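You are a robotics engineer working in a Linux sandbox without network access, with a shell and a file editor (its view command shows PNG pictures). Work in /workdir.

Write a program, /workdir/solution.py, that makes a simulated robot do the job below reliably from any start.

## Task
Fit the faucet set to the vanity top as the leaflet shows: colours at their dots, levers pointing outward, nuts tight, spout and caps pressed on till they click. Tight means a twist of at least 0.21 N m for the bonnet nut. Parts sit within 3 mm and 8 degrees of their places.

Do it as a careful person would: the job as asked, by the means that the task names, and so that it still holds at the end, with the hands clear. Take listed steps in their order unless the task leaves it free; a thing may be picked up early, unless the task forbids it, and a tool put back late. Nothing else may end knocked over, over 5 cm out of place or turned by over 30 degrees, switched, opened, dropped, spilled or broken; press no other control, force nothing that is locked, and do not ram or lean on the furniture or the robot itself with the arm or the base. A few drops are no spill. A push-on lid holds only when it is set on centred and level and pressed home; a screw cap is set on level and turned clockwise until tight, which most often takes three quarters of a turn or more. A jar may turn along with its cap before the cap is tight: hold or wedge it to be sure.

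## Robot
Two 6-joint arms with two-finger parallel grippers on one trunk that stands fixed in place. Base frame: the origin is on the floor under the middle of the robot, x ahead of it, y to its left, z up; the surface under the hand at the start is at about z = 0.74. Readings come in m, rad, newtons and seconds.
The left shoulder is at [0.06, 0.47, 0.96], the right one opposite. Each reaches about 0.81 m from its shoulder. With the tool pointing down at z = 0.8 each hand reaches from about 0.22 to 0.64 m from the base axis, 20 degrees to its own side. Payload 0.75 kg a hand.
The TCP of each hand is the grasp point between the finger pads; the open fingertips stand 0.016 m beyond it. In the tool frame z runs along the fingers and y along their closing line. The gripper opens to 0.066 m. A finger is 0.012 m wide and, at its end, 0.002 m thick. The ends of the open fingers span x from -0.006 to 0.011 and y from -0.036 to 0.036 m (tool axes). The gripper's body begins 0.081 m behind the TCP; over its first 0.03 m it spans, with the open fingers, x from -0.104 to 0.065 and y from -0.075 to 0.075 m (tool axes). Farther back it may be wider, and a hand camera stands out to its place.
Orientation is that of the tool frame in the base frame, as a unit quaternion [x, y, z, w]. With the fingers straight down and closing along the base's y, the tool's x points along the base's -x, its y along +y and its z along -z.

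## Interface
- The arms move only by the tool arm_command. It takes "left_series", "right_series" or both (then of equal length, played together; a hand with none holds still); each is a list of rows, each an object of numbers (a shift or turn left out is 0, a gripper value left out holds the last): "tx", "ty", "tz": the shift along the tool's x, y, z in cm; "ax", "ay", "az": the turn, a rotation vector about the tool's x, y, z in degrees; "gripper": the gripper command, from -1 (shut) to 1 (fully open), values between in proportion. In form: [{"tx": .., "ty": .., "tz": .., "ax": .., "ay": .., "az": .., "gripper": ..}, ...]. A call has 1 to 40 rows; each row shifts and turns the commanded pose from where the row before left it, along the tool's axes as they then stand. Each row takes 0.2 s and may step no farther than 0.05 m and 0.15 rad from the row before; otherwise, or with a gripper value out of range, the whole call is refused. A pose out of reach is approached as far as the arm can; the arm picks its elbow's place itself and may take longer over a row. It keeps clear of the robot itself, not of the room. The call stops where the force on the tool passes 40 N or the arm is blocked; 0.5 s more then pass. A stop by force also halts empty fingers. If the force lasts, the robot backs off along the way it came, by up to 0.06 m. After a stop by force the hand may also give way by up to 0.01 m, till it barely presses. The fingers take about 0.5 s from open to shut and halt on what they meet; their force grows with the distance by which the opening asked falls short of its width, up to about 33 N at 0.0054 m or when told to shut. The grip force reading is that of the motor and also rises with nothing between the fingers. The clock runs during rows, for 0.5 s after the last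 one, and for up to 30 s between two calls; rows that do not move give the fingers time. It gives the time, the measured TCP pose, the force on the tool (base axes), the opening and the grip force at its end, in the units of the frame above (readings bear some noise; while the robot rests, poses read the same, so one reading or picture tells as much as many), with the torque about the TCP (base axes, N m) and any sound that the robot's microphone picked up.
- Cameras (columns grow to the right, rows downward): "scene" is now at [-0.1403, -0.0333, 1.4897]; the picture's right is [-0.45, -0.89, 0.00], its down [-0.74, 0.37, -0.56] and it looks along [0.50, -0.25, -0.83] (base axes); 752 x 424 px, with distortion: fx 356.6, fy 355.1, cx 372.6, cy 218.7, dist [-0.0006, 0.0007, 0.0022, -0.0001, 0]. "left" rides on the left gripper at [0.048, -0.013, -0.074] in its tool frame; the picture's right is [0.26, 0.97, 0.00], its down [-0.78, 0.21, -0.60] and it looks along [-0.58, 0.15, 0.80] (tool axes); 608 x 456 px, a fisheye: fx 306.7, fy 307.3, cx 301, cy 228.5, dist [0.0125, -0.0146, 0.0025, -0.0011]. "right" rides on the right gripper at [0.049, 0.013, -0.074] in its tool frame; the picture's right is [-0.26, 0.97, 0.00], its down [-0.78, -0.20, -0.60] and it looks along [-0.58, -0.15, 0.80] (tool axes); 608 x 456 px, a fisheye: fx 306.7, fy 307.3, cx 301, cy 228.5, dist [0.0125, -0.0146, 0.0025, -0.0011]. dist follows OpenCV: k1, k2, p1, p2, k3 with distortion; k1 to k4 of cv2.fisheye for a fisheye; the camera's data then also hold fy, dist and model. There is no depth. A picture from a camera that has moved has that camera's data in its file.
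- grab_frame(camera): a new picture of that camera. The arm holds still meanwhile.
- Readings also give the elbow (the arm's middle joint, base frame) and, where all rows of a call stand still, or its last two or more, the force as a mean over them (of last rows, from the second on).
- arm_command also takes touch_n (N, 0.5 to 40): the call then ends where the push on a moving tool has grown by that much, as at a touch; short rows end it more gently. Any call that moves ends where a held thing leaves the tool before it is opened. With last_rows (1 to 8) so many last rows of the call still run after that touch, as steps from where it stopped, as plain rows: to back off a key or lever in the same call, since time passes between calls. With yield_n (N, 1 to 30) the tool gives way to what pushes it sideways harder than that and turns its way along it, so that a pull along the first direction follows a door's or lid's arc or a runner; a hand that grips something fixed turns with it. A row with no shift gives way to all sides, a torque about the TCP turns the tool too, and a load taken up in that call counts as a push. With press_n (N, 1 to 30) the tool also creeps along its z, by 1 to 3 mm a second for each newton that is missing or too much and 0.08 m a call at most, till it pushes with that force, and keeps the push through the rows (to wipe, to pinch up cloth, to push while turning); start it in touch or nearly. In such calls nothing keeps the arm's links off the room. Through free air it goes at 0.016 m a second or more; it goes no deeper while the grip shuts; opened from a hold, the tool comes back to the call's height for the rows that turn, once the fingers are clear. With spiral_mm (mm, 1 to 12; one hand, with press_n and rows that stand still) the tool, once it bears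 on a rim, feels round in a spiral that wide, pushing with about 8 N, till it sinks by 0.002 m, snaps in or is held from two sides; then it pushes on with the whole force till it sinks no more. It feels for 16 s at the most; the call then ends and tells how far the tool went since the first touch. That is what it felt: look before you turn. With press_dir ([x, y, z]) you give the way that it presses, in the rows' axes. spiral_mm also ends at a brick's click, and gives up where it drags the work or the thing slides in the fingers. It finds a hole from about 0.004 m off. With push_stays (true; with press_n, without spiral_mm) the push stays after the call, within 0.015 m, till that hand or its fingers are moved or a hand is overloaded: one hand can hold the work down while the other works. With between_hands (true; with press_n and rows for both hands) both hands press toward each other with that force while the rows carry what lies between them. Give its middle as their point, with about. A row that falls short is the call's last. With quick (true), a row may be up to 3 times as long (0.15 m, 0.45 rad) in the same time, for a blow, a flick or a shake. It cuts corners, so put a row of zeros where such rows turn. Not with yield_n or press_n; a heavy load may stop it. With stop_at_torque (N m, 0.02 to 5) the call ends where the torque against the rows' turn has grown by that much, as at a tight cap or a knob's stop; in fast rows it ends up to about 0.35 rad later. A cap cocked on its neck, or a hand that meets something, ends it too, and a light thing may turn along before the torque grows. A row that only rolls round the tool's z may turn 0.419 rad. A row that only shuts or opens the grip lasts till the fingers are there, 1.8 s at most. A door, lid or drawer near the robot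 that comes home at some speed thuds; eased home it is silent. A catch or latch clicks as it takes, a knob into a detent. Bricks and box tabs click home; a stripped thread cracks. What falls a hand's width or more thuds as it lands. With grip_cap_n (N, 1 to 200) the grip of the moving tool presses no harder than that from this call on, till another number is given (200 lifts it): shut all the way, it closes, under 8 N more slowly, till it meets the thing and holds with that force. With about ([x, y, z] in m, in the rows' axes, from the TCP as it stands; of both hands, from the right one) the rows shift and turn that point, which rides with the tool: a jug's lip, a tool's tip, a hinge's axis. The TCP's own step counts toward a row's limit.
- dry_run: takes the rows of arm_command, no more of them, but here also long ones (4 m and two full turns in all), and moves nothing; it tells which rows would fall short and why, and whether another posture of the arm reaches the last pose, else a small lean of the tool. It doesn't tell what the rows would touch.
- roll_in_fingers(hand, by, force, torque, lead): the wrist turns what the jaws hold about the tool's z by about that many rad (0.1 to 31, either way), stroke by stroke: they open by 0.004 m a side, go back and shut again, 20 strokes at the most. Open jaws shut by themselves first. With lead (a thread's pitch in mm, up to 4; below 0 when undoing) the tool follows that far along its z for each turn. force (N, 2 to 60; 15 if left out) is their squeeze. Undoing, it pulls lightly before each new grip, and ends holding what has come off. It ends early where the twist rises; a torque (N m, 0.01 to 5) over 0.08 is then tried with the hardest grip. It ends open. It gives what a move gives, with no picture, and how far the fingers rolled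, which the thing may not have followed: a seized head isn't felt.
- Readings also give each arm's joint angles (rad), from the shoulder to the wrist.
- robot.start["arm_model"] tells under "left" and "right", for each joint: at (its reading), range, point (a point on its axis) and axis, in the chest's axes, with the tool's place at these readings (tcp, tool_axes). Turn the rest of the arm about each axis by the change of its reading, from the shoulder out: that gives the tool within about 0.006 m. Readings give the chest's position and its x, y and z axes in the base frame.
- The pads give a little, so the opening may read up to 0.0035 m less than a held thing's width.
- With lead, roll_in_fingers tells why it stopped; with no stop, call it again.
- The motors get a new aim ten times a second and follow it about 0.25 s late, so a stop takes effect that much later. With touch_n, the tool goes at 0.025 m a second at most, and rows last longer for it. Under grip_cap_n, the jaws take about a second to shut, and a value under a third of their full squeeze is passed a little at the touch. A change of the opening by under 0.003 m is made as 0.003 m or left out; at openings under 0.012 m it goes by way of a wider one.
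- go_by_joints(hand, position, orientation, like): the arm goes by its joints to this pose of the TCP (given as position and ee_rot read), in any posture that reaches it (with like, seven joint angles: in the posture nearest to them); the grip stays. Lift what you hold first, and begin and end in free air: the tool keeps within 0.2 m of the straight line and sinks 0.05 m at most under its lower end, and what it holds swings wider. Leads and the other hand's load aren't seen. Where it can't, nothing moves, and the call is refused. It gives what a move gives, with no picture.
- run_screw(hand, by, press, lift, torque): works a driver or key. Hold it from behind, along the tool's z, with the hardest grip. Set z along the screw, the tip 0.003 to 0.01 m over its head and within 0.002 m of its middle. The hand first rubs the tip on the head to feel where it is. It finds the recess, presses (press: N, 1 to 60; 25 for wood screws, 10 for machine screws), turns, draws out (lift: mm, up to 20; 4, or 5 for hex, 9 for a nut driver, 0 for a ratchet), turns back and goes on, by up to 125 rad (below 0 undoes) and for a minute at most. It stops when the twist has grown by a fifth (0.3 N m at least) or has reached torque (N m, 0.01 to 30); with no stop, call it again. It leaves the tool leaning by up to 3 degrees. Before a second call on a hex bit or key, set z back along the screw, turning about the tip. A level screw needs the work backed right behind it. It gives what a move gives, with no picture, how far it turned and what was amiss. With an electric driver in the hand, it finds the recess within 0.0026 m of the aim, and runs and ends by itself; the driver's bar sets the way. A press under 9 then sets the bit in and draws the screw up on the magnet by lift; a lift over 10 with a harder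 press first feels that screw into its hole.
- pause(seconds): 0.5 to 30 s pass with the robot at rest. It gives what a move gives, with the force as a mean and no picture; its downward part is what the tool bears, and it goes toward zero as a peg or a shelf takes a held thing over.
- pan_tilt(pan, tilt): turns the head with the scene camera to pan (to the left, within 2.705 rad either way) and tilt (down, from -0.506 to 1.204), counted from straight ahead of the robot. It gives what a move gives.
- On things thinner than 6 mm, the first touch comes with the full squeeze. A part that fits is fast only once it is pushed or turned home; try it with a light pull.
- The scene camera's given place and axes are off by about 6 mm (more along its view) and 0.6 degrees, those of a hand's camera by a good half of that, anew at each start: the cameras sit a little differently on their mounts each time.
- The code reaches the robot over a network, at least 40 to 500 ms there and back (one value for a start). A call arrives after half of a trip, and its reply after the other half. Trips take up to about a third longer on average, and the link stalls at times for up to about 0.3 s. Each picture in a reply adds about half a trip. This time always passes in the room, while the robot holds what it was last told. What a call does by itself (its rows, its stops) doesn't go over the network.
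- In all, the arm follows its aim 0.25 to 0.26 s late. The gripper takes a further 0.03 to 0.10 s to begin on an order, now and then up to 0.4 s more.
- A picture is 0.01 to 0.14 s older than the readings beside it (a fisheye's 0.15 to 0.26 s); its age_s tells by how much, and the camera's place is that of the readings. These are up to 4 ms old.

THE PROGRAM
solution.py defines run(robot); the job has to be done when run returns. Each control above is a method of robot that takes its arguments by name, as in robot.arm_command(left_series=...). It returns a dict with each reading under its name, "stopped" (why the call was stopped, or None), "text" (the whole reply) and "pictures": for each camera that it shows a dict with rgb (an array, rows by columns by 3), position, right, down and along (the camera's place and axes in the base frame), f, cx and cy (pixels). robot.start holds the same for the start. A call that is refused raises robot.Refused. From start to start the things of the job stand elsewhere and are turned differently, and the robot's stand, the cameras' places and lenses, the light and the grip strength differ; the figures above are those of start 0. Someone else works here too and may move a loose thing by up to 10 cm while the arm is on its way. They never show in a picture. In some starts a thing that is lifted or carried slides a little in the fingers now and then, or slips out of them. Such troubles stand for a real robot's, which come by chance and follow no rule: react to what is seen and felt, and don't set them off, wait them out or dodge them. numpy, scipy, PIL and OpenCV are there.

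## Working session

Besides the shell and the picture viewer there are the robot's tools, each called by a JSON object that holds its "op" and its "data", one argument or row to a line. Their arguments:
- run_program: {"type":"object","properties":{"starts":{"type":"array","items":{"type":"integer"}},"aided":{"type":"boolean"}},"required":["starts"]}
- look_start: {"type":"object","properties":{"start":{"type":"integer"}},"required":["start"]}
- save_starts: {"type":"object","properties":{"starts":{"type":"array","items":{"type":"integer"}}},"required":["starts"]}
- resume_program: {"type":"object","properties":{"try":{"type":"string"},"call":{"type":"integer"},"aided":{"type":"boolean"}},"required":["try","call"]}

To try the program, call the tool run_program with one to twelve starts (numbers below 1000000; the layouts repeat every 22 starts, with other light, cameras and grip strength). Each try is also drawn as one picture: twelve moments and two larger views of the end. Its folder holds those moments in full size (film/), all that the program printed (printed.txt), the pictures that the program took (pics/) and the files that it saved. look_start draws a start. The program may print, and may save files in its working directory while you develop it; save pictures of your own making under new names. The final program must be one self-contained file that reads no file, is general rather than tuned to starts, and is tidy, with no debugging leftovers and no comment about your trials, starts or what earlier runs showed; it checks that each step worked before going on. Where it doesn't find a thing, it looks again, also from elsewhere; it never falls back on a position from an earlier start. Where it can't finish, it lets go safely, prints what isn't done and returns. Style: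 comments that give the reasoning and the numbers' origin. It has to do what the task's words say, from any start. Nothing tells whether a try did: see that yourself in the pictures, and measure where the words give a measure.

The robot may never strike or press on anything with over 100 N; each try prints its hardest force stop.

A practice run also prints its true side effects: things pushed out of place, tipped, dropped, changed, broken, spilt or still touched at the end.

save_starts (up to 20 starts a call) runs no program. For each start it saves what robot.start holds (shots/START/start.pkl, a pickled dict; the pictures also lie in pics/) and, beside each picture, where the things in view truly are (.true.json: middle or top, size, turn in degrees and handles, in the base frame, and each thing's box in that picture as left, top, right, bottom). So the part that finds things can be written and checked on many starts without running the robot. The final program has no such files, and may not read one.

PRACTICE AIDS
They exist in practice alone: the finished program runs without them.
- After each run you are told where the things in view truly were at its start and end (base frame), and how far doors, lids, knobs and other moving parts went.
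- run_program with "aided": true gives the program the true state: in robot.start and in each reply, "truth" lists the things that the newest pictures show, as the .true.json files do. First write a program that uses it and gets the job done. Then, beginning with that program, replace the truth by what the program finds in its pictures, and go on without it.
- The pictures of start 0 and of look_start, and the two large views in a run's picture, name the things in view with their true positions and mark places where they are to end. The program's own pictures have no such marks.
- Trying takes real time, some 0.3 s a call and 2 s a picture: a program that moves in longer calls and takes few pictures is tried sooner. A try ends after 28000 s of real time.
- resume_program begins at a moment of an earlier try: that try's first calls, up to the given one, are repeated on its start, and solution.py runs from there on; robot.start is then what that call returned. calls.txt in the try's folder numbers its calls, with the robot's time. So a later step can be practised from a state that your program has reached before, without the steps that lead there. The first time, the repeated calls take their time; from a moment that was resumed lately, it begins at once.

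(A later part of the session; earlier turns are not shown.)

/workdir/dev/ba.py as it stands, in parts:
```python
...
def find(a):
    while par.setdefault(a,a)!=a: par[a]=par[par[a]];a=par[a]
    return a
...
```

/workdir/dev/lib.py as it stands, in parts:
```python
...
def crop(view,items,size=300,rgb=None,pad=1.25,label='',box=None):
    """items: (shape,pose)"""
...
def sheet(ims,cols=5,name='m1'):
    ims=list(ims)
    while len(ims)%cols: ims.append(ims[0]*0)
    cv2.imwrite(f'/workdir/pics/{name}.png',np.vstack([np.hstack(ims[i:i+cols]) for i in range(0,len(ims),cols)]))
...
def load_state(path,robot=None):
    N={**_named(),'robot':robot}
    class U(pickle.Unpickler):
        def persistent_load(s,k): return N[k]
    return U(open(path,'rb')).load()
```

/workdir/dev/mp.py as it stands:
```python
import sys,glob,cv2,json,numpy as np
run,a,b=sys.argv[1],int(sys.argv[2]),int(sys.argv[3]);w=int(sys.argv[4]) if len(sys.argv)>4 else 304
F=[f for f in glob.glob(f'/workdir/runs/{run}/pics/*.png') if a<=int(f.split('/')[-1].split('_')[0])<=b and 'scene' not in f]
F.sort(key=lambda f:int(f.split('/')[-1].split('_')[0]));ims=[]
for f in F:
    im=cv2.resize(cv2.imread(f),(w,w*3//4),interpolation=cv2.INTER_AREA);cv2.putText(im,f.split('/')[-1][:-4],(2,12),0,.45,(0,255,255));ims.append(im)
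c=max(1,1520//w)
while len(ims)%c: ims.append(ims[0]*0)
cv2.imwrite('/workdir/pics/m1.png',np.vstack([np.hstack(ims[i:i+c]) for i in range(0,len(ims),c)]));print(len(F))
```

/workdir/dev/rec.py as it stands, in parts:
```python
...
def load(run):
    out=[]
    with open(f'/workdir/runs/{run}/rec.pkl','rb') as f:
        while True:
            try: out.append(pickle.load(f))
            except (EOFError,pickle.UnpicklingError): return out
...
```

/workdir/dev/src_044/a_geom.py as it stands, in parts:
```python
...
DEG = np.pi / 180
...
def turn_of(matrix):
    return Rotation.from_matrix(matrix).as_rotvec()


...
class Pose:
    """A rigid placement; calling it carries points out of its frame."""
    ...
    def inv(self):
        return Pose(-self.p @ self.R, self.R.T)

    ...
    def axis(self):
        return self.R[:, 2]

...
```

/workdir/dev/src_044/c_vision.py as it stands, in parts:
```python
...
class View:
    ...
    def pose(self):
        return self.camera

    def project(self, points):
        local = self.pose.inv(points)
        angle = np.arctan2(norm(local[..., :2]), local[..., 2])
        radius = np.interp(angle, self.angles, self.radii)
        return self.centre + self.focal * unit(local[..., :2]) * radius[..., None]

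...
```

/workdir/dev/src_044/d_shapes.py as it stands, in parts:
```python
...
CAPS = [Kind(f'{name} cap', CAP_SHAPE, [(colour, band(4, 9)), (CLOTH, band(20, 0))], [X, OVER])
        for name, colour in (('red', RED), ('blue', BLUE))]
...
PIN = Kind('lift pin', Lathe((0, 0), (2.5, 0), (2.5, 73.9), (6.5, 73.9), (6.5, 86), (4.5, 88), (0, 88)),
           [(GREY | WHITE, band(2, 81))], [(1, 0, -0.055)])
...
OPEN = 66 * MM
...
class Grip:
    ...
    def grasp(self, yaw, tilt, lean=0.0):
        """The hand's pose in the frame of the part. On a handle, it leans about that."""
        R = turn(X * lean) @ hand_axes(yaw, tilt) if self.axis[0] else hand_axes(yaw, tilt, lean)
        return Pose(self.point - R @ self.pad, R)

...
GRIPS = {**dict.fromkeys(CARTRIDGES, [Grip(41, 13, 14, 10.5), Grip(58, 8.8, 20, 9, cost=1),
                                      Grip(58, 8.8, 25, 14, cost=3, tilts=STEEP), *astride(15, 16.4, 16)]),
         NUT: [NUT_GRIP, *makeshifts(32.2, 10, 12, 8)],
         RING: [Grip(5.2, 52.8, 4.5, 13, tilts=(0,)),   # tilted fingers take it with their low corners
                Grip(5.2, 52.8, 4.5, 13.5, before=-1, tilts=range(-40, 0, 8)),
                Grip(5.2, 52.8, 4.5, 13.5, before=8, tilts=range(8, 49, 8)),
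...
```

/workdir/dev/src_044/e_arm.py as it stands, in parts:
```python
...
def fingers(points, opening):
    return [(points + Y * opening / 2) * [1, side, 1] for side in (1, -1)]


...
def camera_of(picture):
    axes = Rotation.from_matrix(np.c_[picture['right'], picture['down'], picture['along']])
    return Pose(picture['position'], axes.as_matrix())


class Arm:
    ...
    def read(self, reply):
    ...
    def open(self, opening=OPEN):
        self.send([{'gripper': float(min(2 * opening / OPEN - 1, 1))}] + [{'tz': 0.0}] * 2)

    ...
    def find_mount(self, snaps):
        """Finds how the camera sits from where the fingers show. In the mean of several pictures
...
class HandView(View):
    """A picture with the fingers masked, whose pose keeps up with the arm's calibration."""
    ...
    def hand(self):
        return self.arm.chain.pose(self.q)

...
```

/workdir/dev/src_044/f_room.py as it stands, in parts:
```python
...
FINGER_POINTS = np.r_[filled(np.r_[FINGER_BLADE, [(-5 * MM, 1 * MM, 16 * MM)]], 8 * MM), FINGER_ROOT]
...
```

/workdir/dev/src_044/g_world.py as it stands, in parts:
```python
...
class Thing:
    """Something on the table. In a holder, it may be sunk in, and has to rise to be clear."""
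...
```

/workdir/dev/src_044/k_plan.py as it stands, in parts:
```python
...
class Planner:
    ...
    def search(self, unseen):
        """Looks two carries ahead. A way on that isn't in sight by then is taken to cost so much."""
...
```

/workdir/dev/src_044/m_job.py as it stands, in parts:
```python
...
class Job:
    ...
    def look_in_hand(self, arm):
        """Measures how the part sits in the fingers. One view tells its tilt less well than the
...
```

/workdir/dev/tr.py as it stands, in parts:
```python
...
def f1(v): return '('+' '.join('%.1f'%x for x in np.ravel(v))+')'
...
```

View /workdir/pics/m2.png

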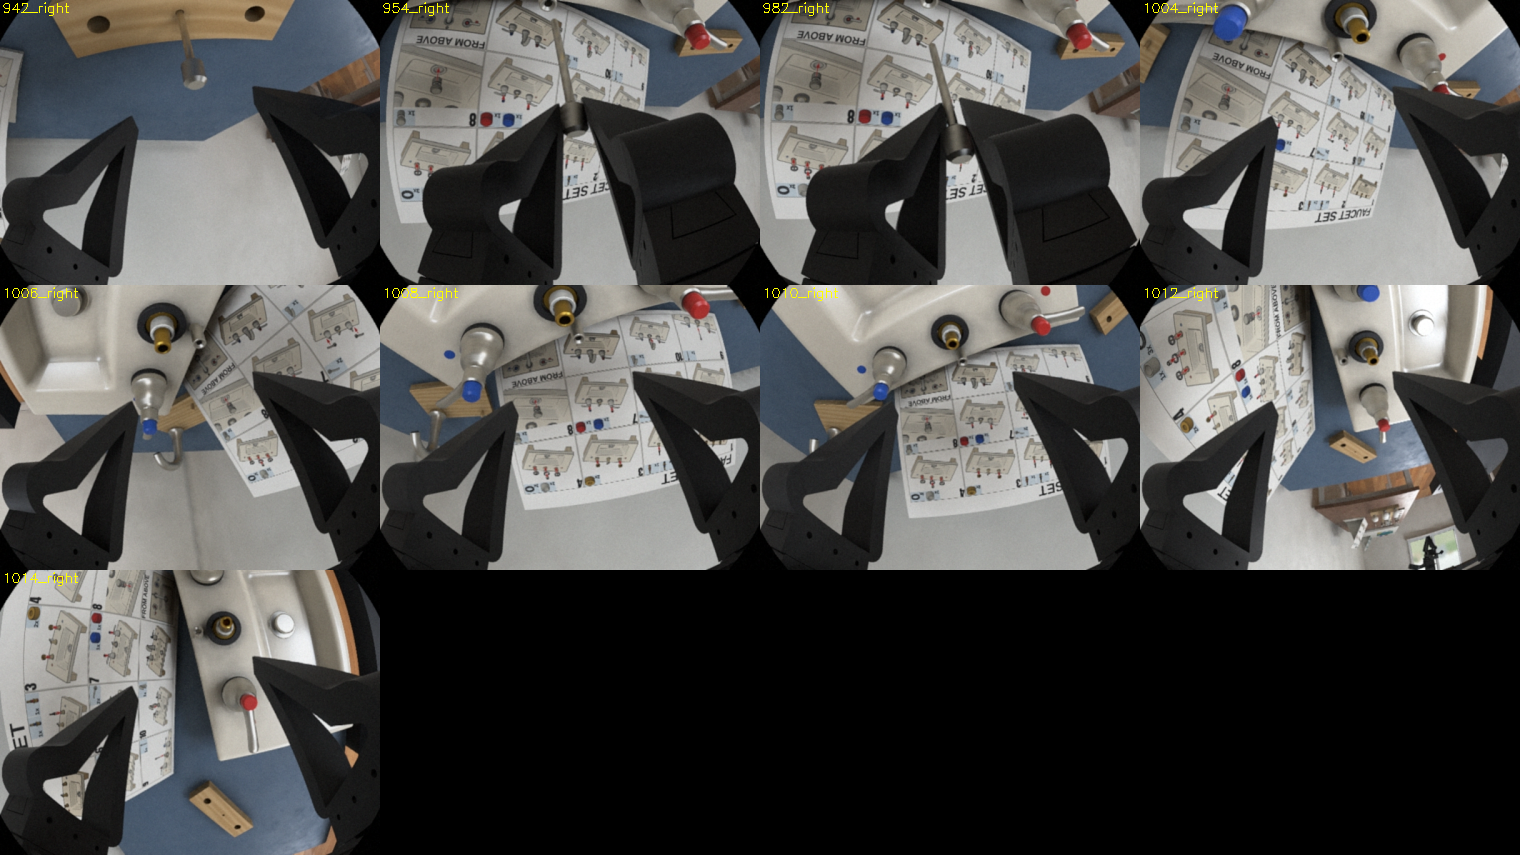

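View /workdir/pics/m1.png

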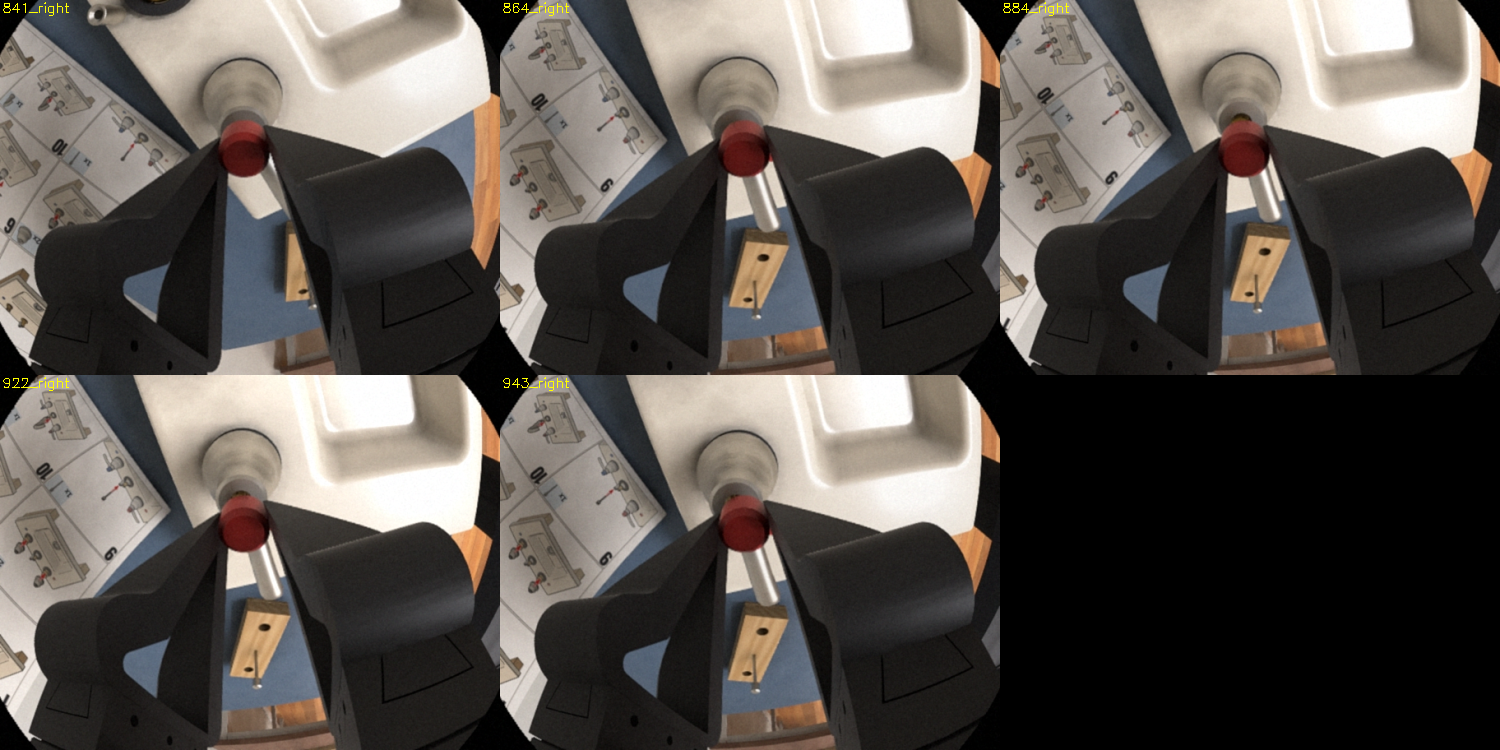

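```bash
cd /workdir; python3 dev/mp.py 044_start309 982 1105 304; cat > dev/w5.py <<'E'
import glob,re
for f in sorted(glob.glob('runs/03[3489]*/out.txt')):
    T=open(f,errors='ignore').read()
    i=T.find('PLAN lift pin')
    if i<0: continue
    j=T.find('done lift pin',i);B=T[i:j];B=B[B.rfind('PLAN lift pin'):]
    t=re.search(r'(right|left) g\S+ tilt (\S+)',B)
    if not t or abs(int(t[2].split('/')[0]))<20: continue
    print(f[5:17],t[2],'van',re.findall(r'vanity (\S+ \(.*?\))',B)[:1],'hand',re.findall(r'hand (\S+).*rot (\(.*?\))',B),'wig',B.count('wiggle'),re.findall(r'lower \d+ .*(\(.*?\)\S+)\n',B)[:1],re.findall(r'sits (\(.*?\))',B)[:1])
E
python3 dev/w5.py
```

```text
24
033_start110 32/0 van ['0.71/0.29 (0.0 -0.1 0.1)'] hand [('0.73/0.77', '(-0.6 -0.2 1.2)')] wig 0 ['(2.0 1.2 -0.1)3'] ['(1.6 0.8 -0.3)']
033_start111 -24/0 van ['0.66/0.14 (-0.1 -0.1 0.1)'] hand [('0.82/0.58', '(0.0 0.9 0.0)')] wig 0 ['(0.4 -0.3 -0.6)3'] ['(-0.8 -0.4 1.1)']
033_start112 -32/0 van ['0.73/0.24 (-0.0 0.2 -0.0)'] hand [('0.79/0.46', '(0.0 0.1 0.0)')] wig 0 ['(0.5 1.3 1.2)5'] ['(0.9 1.3 -0.7)']
033_start115 -40/0 van ['0.83/0.11 (-0.1 0.1 0.0)'] hand [('0.67/0.54', '(0.1 -0.2 0.3)')] wig 0 ['(1.5 1.0 0.7)4'] ['(0.4 0.5 -0.3)']
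033_start116 48/0 van ['0.87/0.12 (-0.1 -0.1 0.2)'] hand [('0.65/0.69', '(0.3 0.0 -1.1)')] wig 0 ['(1.0 1.5 -0.2)5'] ['(-1.0 -1.0 0.8)']
033_start117 -48/0 van ['0.82/0.10 (-0.1 -0.1 0.1)'] hand [('0.76/0.50', '(0.0 -0.0 0.1)')] wig 0 ['(1.0 -1.0 0.1)3'] ['(-0.5 0.6 0.5)']
033_start118 40/0 van ['0.77/0.08 (-0.0 -0.0 -0.0)'] hand [('0.76/0.76', '(0.2 0.8 -0.5)')] wig 0 ['(2.9 1.1 -0.0)3'] ['(2.1 0.1 -0.2)']
033_start120 40/0 van ['0.78/0.15 (-0.1 -0.2 -0.1)'] hand [('0.82/0.77', '(0.2 -3.5 -0.5)')] wig 0 ['(2.7 0.8 -0.1)5'] ['(0.5 -0.8 -0.3)']
033_start121 40/0 van ['0.80/0.24 (-0.1 -0.2 -0.1)'] hand [('0.74/0.78', '(0.6 -2.8 -1.2)')] wig 0 ['(2.5 0.8 1.0)4'] ['(2.2 1.7 -0.6)']
034_start124 -24/0 van ['0.71/0.24 (-0.4 -0.1 -0.1)'] hand [('0.65/0.47', '(0.0 -0.1 0.0)')] wig 0 ['(0.5 0.9 1.7)3'] ['(1.0 -0.6 -1.5)']
034_start126 24/0 van ['0.63/0.28 (0.2 0.0 0.1)'] hand [('0.75/0.71', '(-0.1 -3.1 0.1)')] wig 0 ['(2.9 0.7 0.1)4'] ['(2.2 0.7 -0.6)']
034_start128 24/0 van ['0.66/0.38 (0.0 0.0 -0.1)'] hand [('0.69/0.73', '(0.0 -0.3 -0.0)')] wig 0 ['(2.6 -0.2 -0.8)4'] ['(0.4 -0.1 -0.1)']
034_start129 40/0 van ['0.70/0.20 (0.1 -0.0 0.1)'] hand [('0.75/0.78', '(-0.3 -0.4 0.7)')] wig 0 ['(2.1 0.8 -0.8)3'] ['(-0.7 0.9 0.1)']
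034_start131 48/0 van ['0.74/0.35 (0.1 0.2 0.3)'] hand [('0.74/0.78', '(-0.0 -0.4 0.1)')] wig 0 ['(1.0 2.0 -0.1)4'] ['(0.6 0.5 0.3)']
034_start137 -56/0 van ['0.73/0.29 (-0.4 -0.0 0.1)'] hand [('0.77/0.58', '(0.0 -0.7 0.2)')] wig 0 ['(0.5 1.2 -1.6)4'] ['(0.2 1.0 -0.6)']
038_start134 -56/0 van ['0.74/0.24 (-0.4 -0.2 0.0)'] hand [('0.81/0.43', '(0.1 0.3 0.4)')] wig 0 ['(0.3 2.3 0.5)4'] ['(0.3 1.6 -0.5)']
038_start138 48/0 van ['0.79/0.21 (0.0 0.2 0.2)'] hand [('0.61/0.76', '(-0.1 -0.2 0.3)')] wig 0 ['(0.8 1.1 -0.1)3'] ['(0.4 -0.1 0.5)']
038_start139 -40/0 van ['0.88/0.09 (0.0 0.1 -0.0)'] hand [('0.60/0.54', '(-0.0 0.1 -0.1)')] wig 0 ['(1.3 0.3 -0.2)4'] ['(2.0 -1.1 0.5)']
038_start140 40/0 van ['0.76/0.13 (-0.0 -0.1 -0.0)'] hand [('0.85/0.74', '(0.0 -1.8 -0.0)')] wig 0 ['(2.4 -0.1 -0.7)3'] ['(-0.3 -0.5 0.4)']
038_start142 40/0 van ['0.81/0.12 (0.0 -0.0 0.0)'] hand [('0.85/0.77', '(0.1 -1.9 -0.3)')] wig 0 ['(2.1 0.9 -0.0)4'] ['(0.5 1.4 -0.2)']
038_start143 40/0 van ['0.82/0.16 (0.1 -0.2 0.0)'] hand [('0.73/0.80', '(-0.3 -0.6 0.8)')] wig 0 ['(2.9 1.7 0.0)4'] ['(-0.4 2.0 -0.7)']
038_start145 24/-0 van ['0.65/0.29 (0.1 -0.4 0.1)'] hand [('0.81/0.71', '(-0.2 0.6 0.3)')] wig 0 ['(1.9 0.6 -0.5)5'] ['(0.4 -0.3 -0.5)']
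039_start132 32/0 van ['0.72/0.24 (0.1 -0.3 0.1)'] hand [('0.77/0.76', '(-0.3 -0.4 0.6)')] wig 0 ['(2.4 1.5 -1.1)4'] ['(0.2 0.1 -0.1)']
039_start133 -24/0 van ['0.83/0.15 (0.1 -0.0 0.0)'] hand [('0.76/0.58', '(0.0 0.1 0.0)')] wig 0 ['(2.7 1.3 1.2)4'] ['(0.5 -1.5 -0.4)']
039_start139 -24/0 van ['0.91/0.15 (0.0 0.0 -0.1)'] hand [('0.71/0.50', '(0.0 -0.0 0.1)')] wig 0 ['(0.2 -0.1 0.1)3'] ['(1.2 -1.1 -0.1)']
039_start148 24/0 van ['0.58/0.26 (0.1 -0.0 0.1)'] hand [('0.80/0.70', '(-0.1 -0.4 0.1)')] wig 0 ['(2.7 1.4 -1.6)4'] ['(0.3 0.5 -0.3)']
039_start150 24/0 van ['0.65/0.24 (0.1 -0.2 0.0)'] hand [('0.79/0.69', '(-0.3 -0.4 0.4)')] wig 0 ['(2.2 0.2 -0.3)4'] ['(1.0 -0.9 -2.3)']
039_start151 40/0 van ['0.65/0.14 (0.1 -0.2 0.0)'] hand [('0.72/0.76', '(0.0 -0.2 -0.1)')] wig 0 ['(2.9 0.0 -0.8)3'] ['(0.5 -0.1 -0.3)']
039_start152 40/0 van ['0.72/0.20 (-0.0 -0.2 -0.0)'] hand [('0.73/0.77', '(-0.1 -1.8 0.2)')] wig 0 ['(1.6 1.6 -0.4)4'] ['(0.1 0.9 -1.0)']
039_start153 48/0 van ['0.98/0.08 (-0.0 -0.0 0.1)'] hand [('0.77/0.75', '(0.1 -0.1 -0.4)')] wig 0 ['(1.2 0.5 0.1)4'] ['(-0.4 0.8 0.0)']
039_start154 32/0 van ['0.69/0.32 (0.1 -0.2 0.1)'] hand [('0.79/0.74', '(0.1 -0.4 -0.2)')] wig 0 ['(3.7 1.2 -0.7)4'] ['(1.3 -0.6 0.0)']
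```

View /workdir/pics/m1.png

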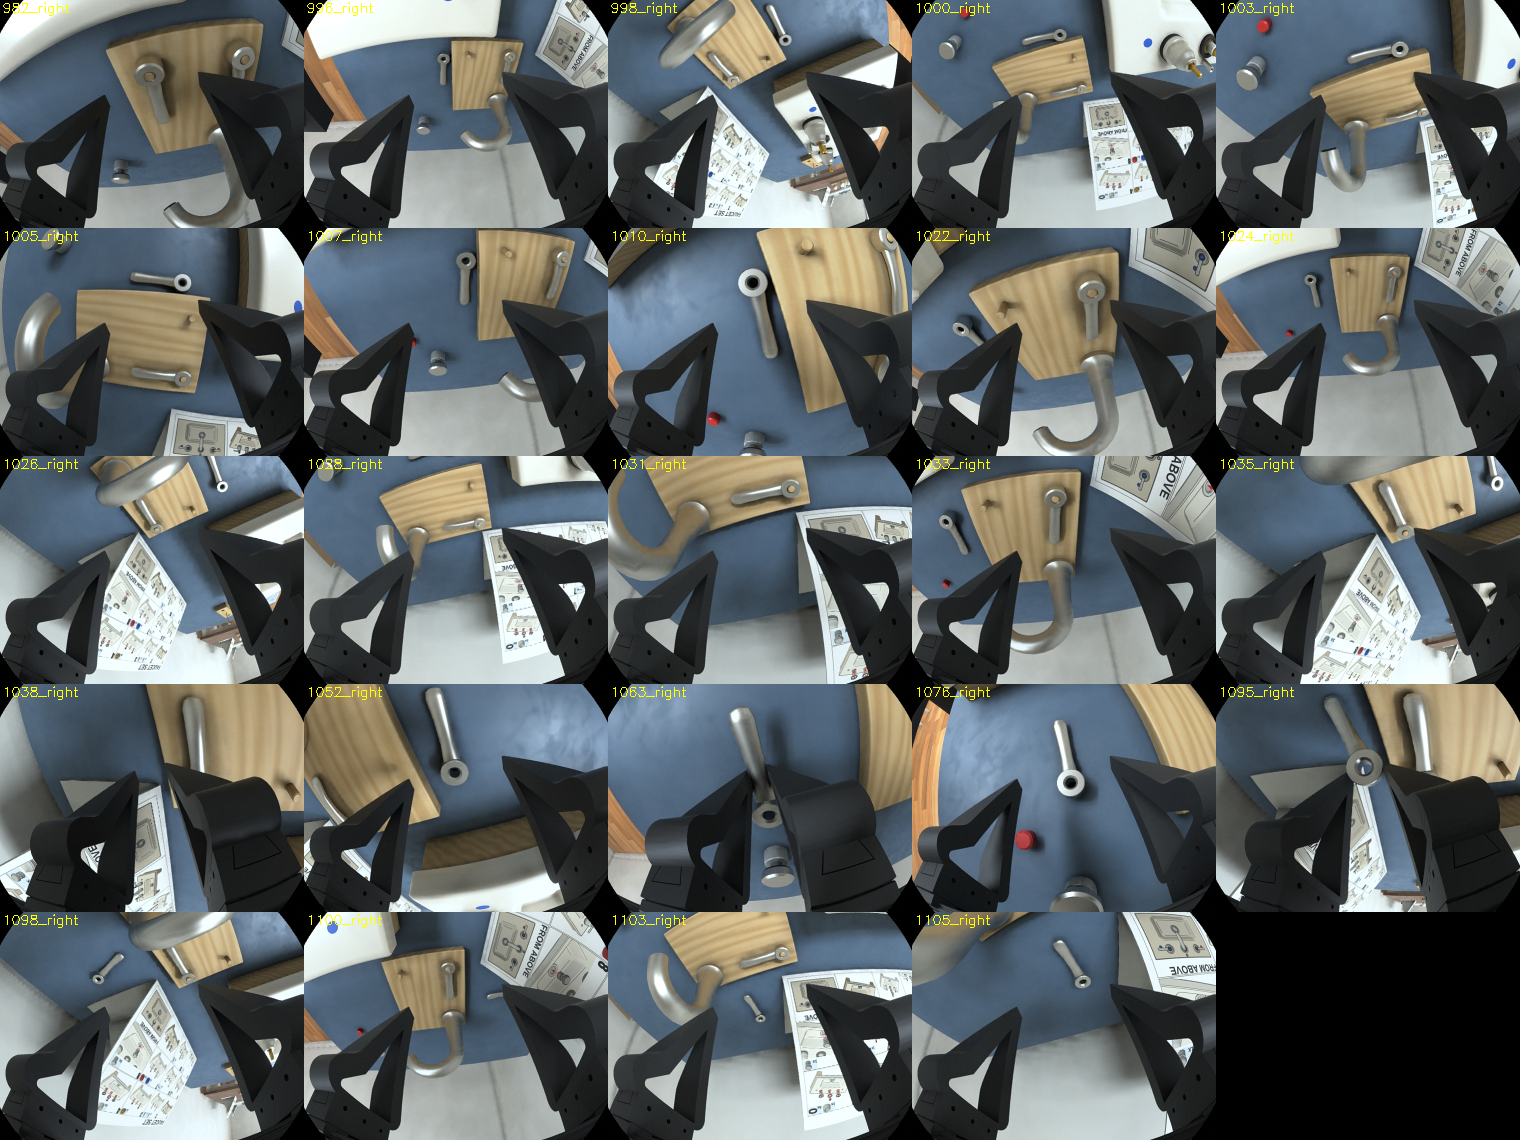

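```bash
cd /workdir; cat > dev/w6.py <<'E'
exec(open('/workdir/dev/lib.py').read());exec(open('/workdir/dev/tr.py').read())
import json
ims=[]
def pic(run,n,side='right'):
    f=f'runs/{run}/pics/{n:03d}_{side}';return {**json.load(open(f+'.json')),'rgb':cv2.imread(f+'.png')[:,:,::-1].copy()}
def trace(w,*a):
    if w=='hand':
        v,t,m=a;h=v.arm.held;g=v.hand.inv@m.pose;c=v.arm.grip.point
        print('hand %.2f'%m.score,'d',f1((g(c)-h(c))*1000),'rot',f1(turn_of(g.R@h.R.T)/DEG))
        ims.append(crop(v,[(t.kind.shape,m.pose)],380));ims.append(crop(v,[(t.kind.shape,m.pose)],380,box=(*v.project(m.pose.p),32)))
def setup(run,like):
    job=load_state(sorted(glob.glob(f'runs/{like}/done_3?.pkl'))[0]);a=job.right
    a.mount=a.read_mount;a.find_mount([(pic(run,n),None,OPEN) for n in (4,6,8,11)]);job.scene.sight_vanity=lambda v,*x:True
    return job,a
if __name__=='__main__':
    job,a=setup('044_start305','039_start151')
    a.load=Thing(PIN,Pose());a.grip=GRIPS[PIN][0]
    for tilt in (40,48):
        a.held=a.grip.grasp(0,tilt*DEG).inv
        for n in (954,982):
            a.look=lambda:HandView(a,pic('044_start305',n),a.q,.0118);job.look_in_hand(a)
    P=camera_of(pic('044_start305',942))@a.read_mount.inv;print('tilt',np.arccos(-P.axis[2])/DEG)
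    for n in (954,982): P=camera_of(pic('044_start305',n))@a.read_mount.inv;print(n,np.arccos(-P.axis[2])/DEG,P.p*1000)
    sheet(ims,4)
E
python3 dev/w6.py
```

```text
hand 0.73 d (-2.1 -0.1 -1.2) rot (0.1 -2.8 -0.2)
hand 0.18 d (0.1 -0.2 0.3) rot (-0.3 -0.1 0.6)
hand 0.74 d (-1.6 -0.0 -2.1) rot (0.1 -11.3 -0.2)
hand 0.18 d (0.1 -0.2 0.2) rot (-0.3 -0.1 0.6)
tilt 39.27411349577196
954 40.08895306430725 [ 513.46 -351.81  961.23]
982 39.225564799051035 [ 516.18 -349.44  962.13]
```

View /workdir/pics/m1.png

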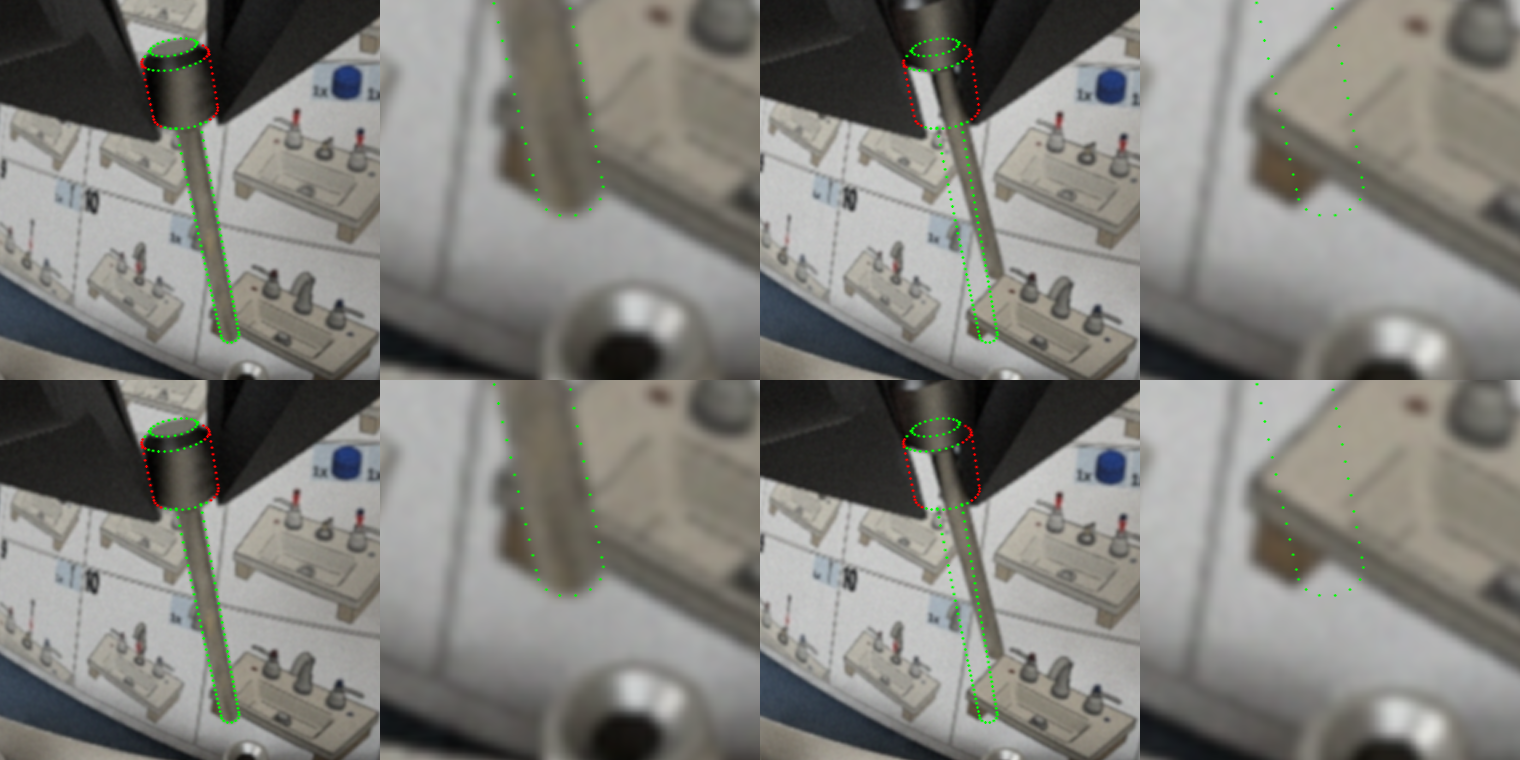

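```bash
cd /workdir; cat > dev/w7.py <<'E'
__name__='x'
exec(open('/workdir/dev/w6.py').read())
job,a=setup('044_start311','039_start151');R='044_start311'
a.load=Thing(CAPS[0],Pose());a.grip=GRIPS[CAPS[0]][0]
for n in (809,819,841,864,1008): P=camera_of(pic(R,n))@a.read_mount.inv;print(n,'tilt',np.arctan2(-P.R[2,0],-P.R[2,2])/DEG,P.p*1000)
P=camera_of(pic(R,809))@a.read_mount.inv;t=round(np.arctan2(-P.R[2,0],-P.R[2,2])/DEG/8)*8
a.held=a.grip.grasp(0,t*DEG).inv
tips=np.concatenate(fingers(FINGER_POINTS,.018));print('tips',a.held.inv(tips)[:,2].min()*1000)
for n in (819,841,864,1008):
    a.look=lambda:HandView(a,pic(R,n),a.q,.017);job.look_in_hand(a);print('tips',a.held.inv(tips)[:,2].min()*1000)
sheet(ims[::2],4)
E
python3 dev/w7.py; grep -a -h -B4 "done red cap\|done blue cap" runs/039*/out.txt | grep -a "press" | sed 's/.*press//' | awk '{print NF/3, $(NF-11),$(NF-10)}' | head -0; grep -a -h "press" runs/039*/out.txt | sed 's/.*press //;s/([^)]*)//g' | cut -c1-50 | head -36 | paste - - -
```

```text
809 tilt 1.2006713807625353 [ 294.05 -668.82  790.89]
819 tilt 0.3107259903767287 [ 532.28 -193.13  937.52]
841 tilt -2.5886520841647838 [ 527.84 -190.67  924.97]
864 tilt -3.5388604033240347 [ 524.89 -188.72  922.24]
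1008 tilt -2.5974040695245346 [ 527.2  -186.3   926.52]
tips 4.0
hand 0.77 d (0.5 0.0 -1.9) rot (-0.1 -0.3 -0.0)
tips 2.050216928894639
hand 0.81 d (1.1 -0.1 -5.2) rot (-0.1 -0.2 -0.0)
tips -3.223652481400987
hand 0.77 d (0.2 0.0 -0.4) rot (-0.0 -0.2 0.0)
tips -3.677733567262049
hand 0.78 d (-0.1 -0.0 -0.1) rot (-0.1 0.2 -0.0)
tips -3.8067236354333756
5 8 11 13 	9 11 11 14 	0 3 4 6 9 11 15 15 
5 7 10 12 14 	6 8 11 14 14 	4 6 8 12 12 15 18 
3 7 8 12 	5 9 11 14 	3 3 6 10 13 16 
6 7 8 12 16 	5 8 9 14 	1 5 8 10 13 13 15 
6 9 11 15 	4 7 9 11 10 	1 4 6 9 12 14 15 
4 8 10 12 15 	7 9 11 12 	2 4 4 9 13 17 18 
7 9 12 18 	4 7 9 13 14 	3 4 7 10 12 16 15 
5 8 11 14 	4 9 9 10 	5 7 8 11 14 14 16 
5 8 12 12 	7 8 11 12 15 	6 10 9 13 14 16 
4 5 10 13 15 	4 6 8 10 	1 4 8 8 12 14 16 
5 8 11 14 16 	6 9 12 	4 5 8 10 11 13 14 awk: cmd. line:1: (FILENAME=- FNR=22) fatal: attempt to access field -2
```

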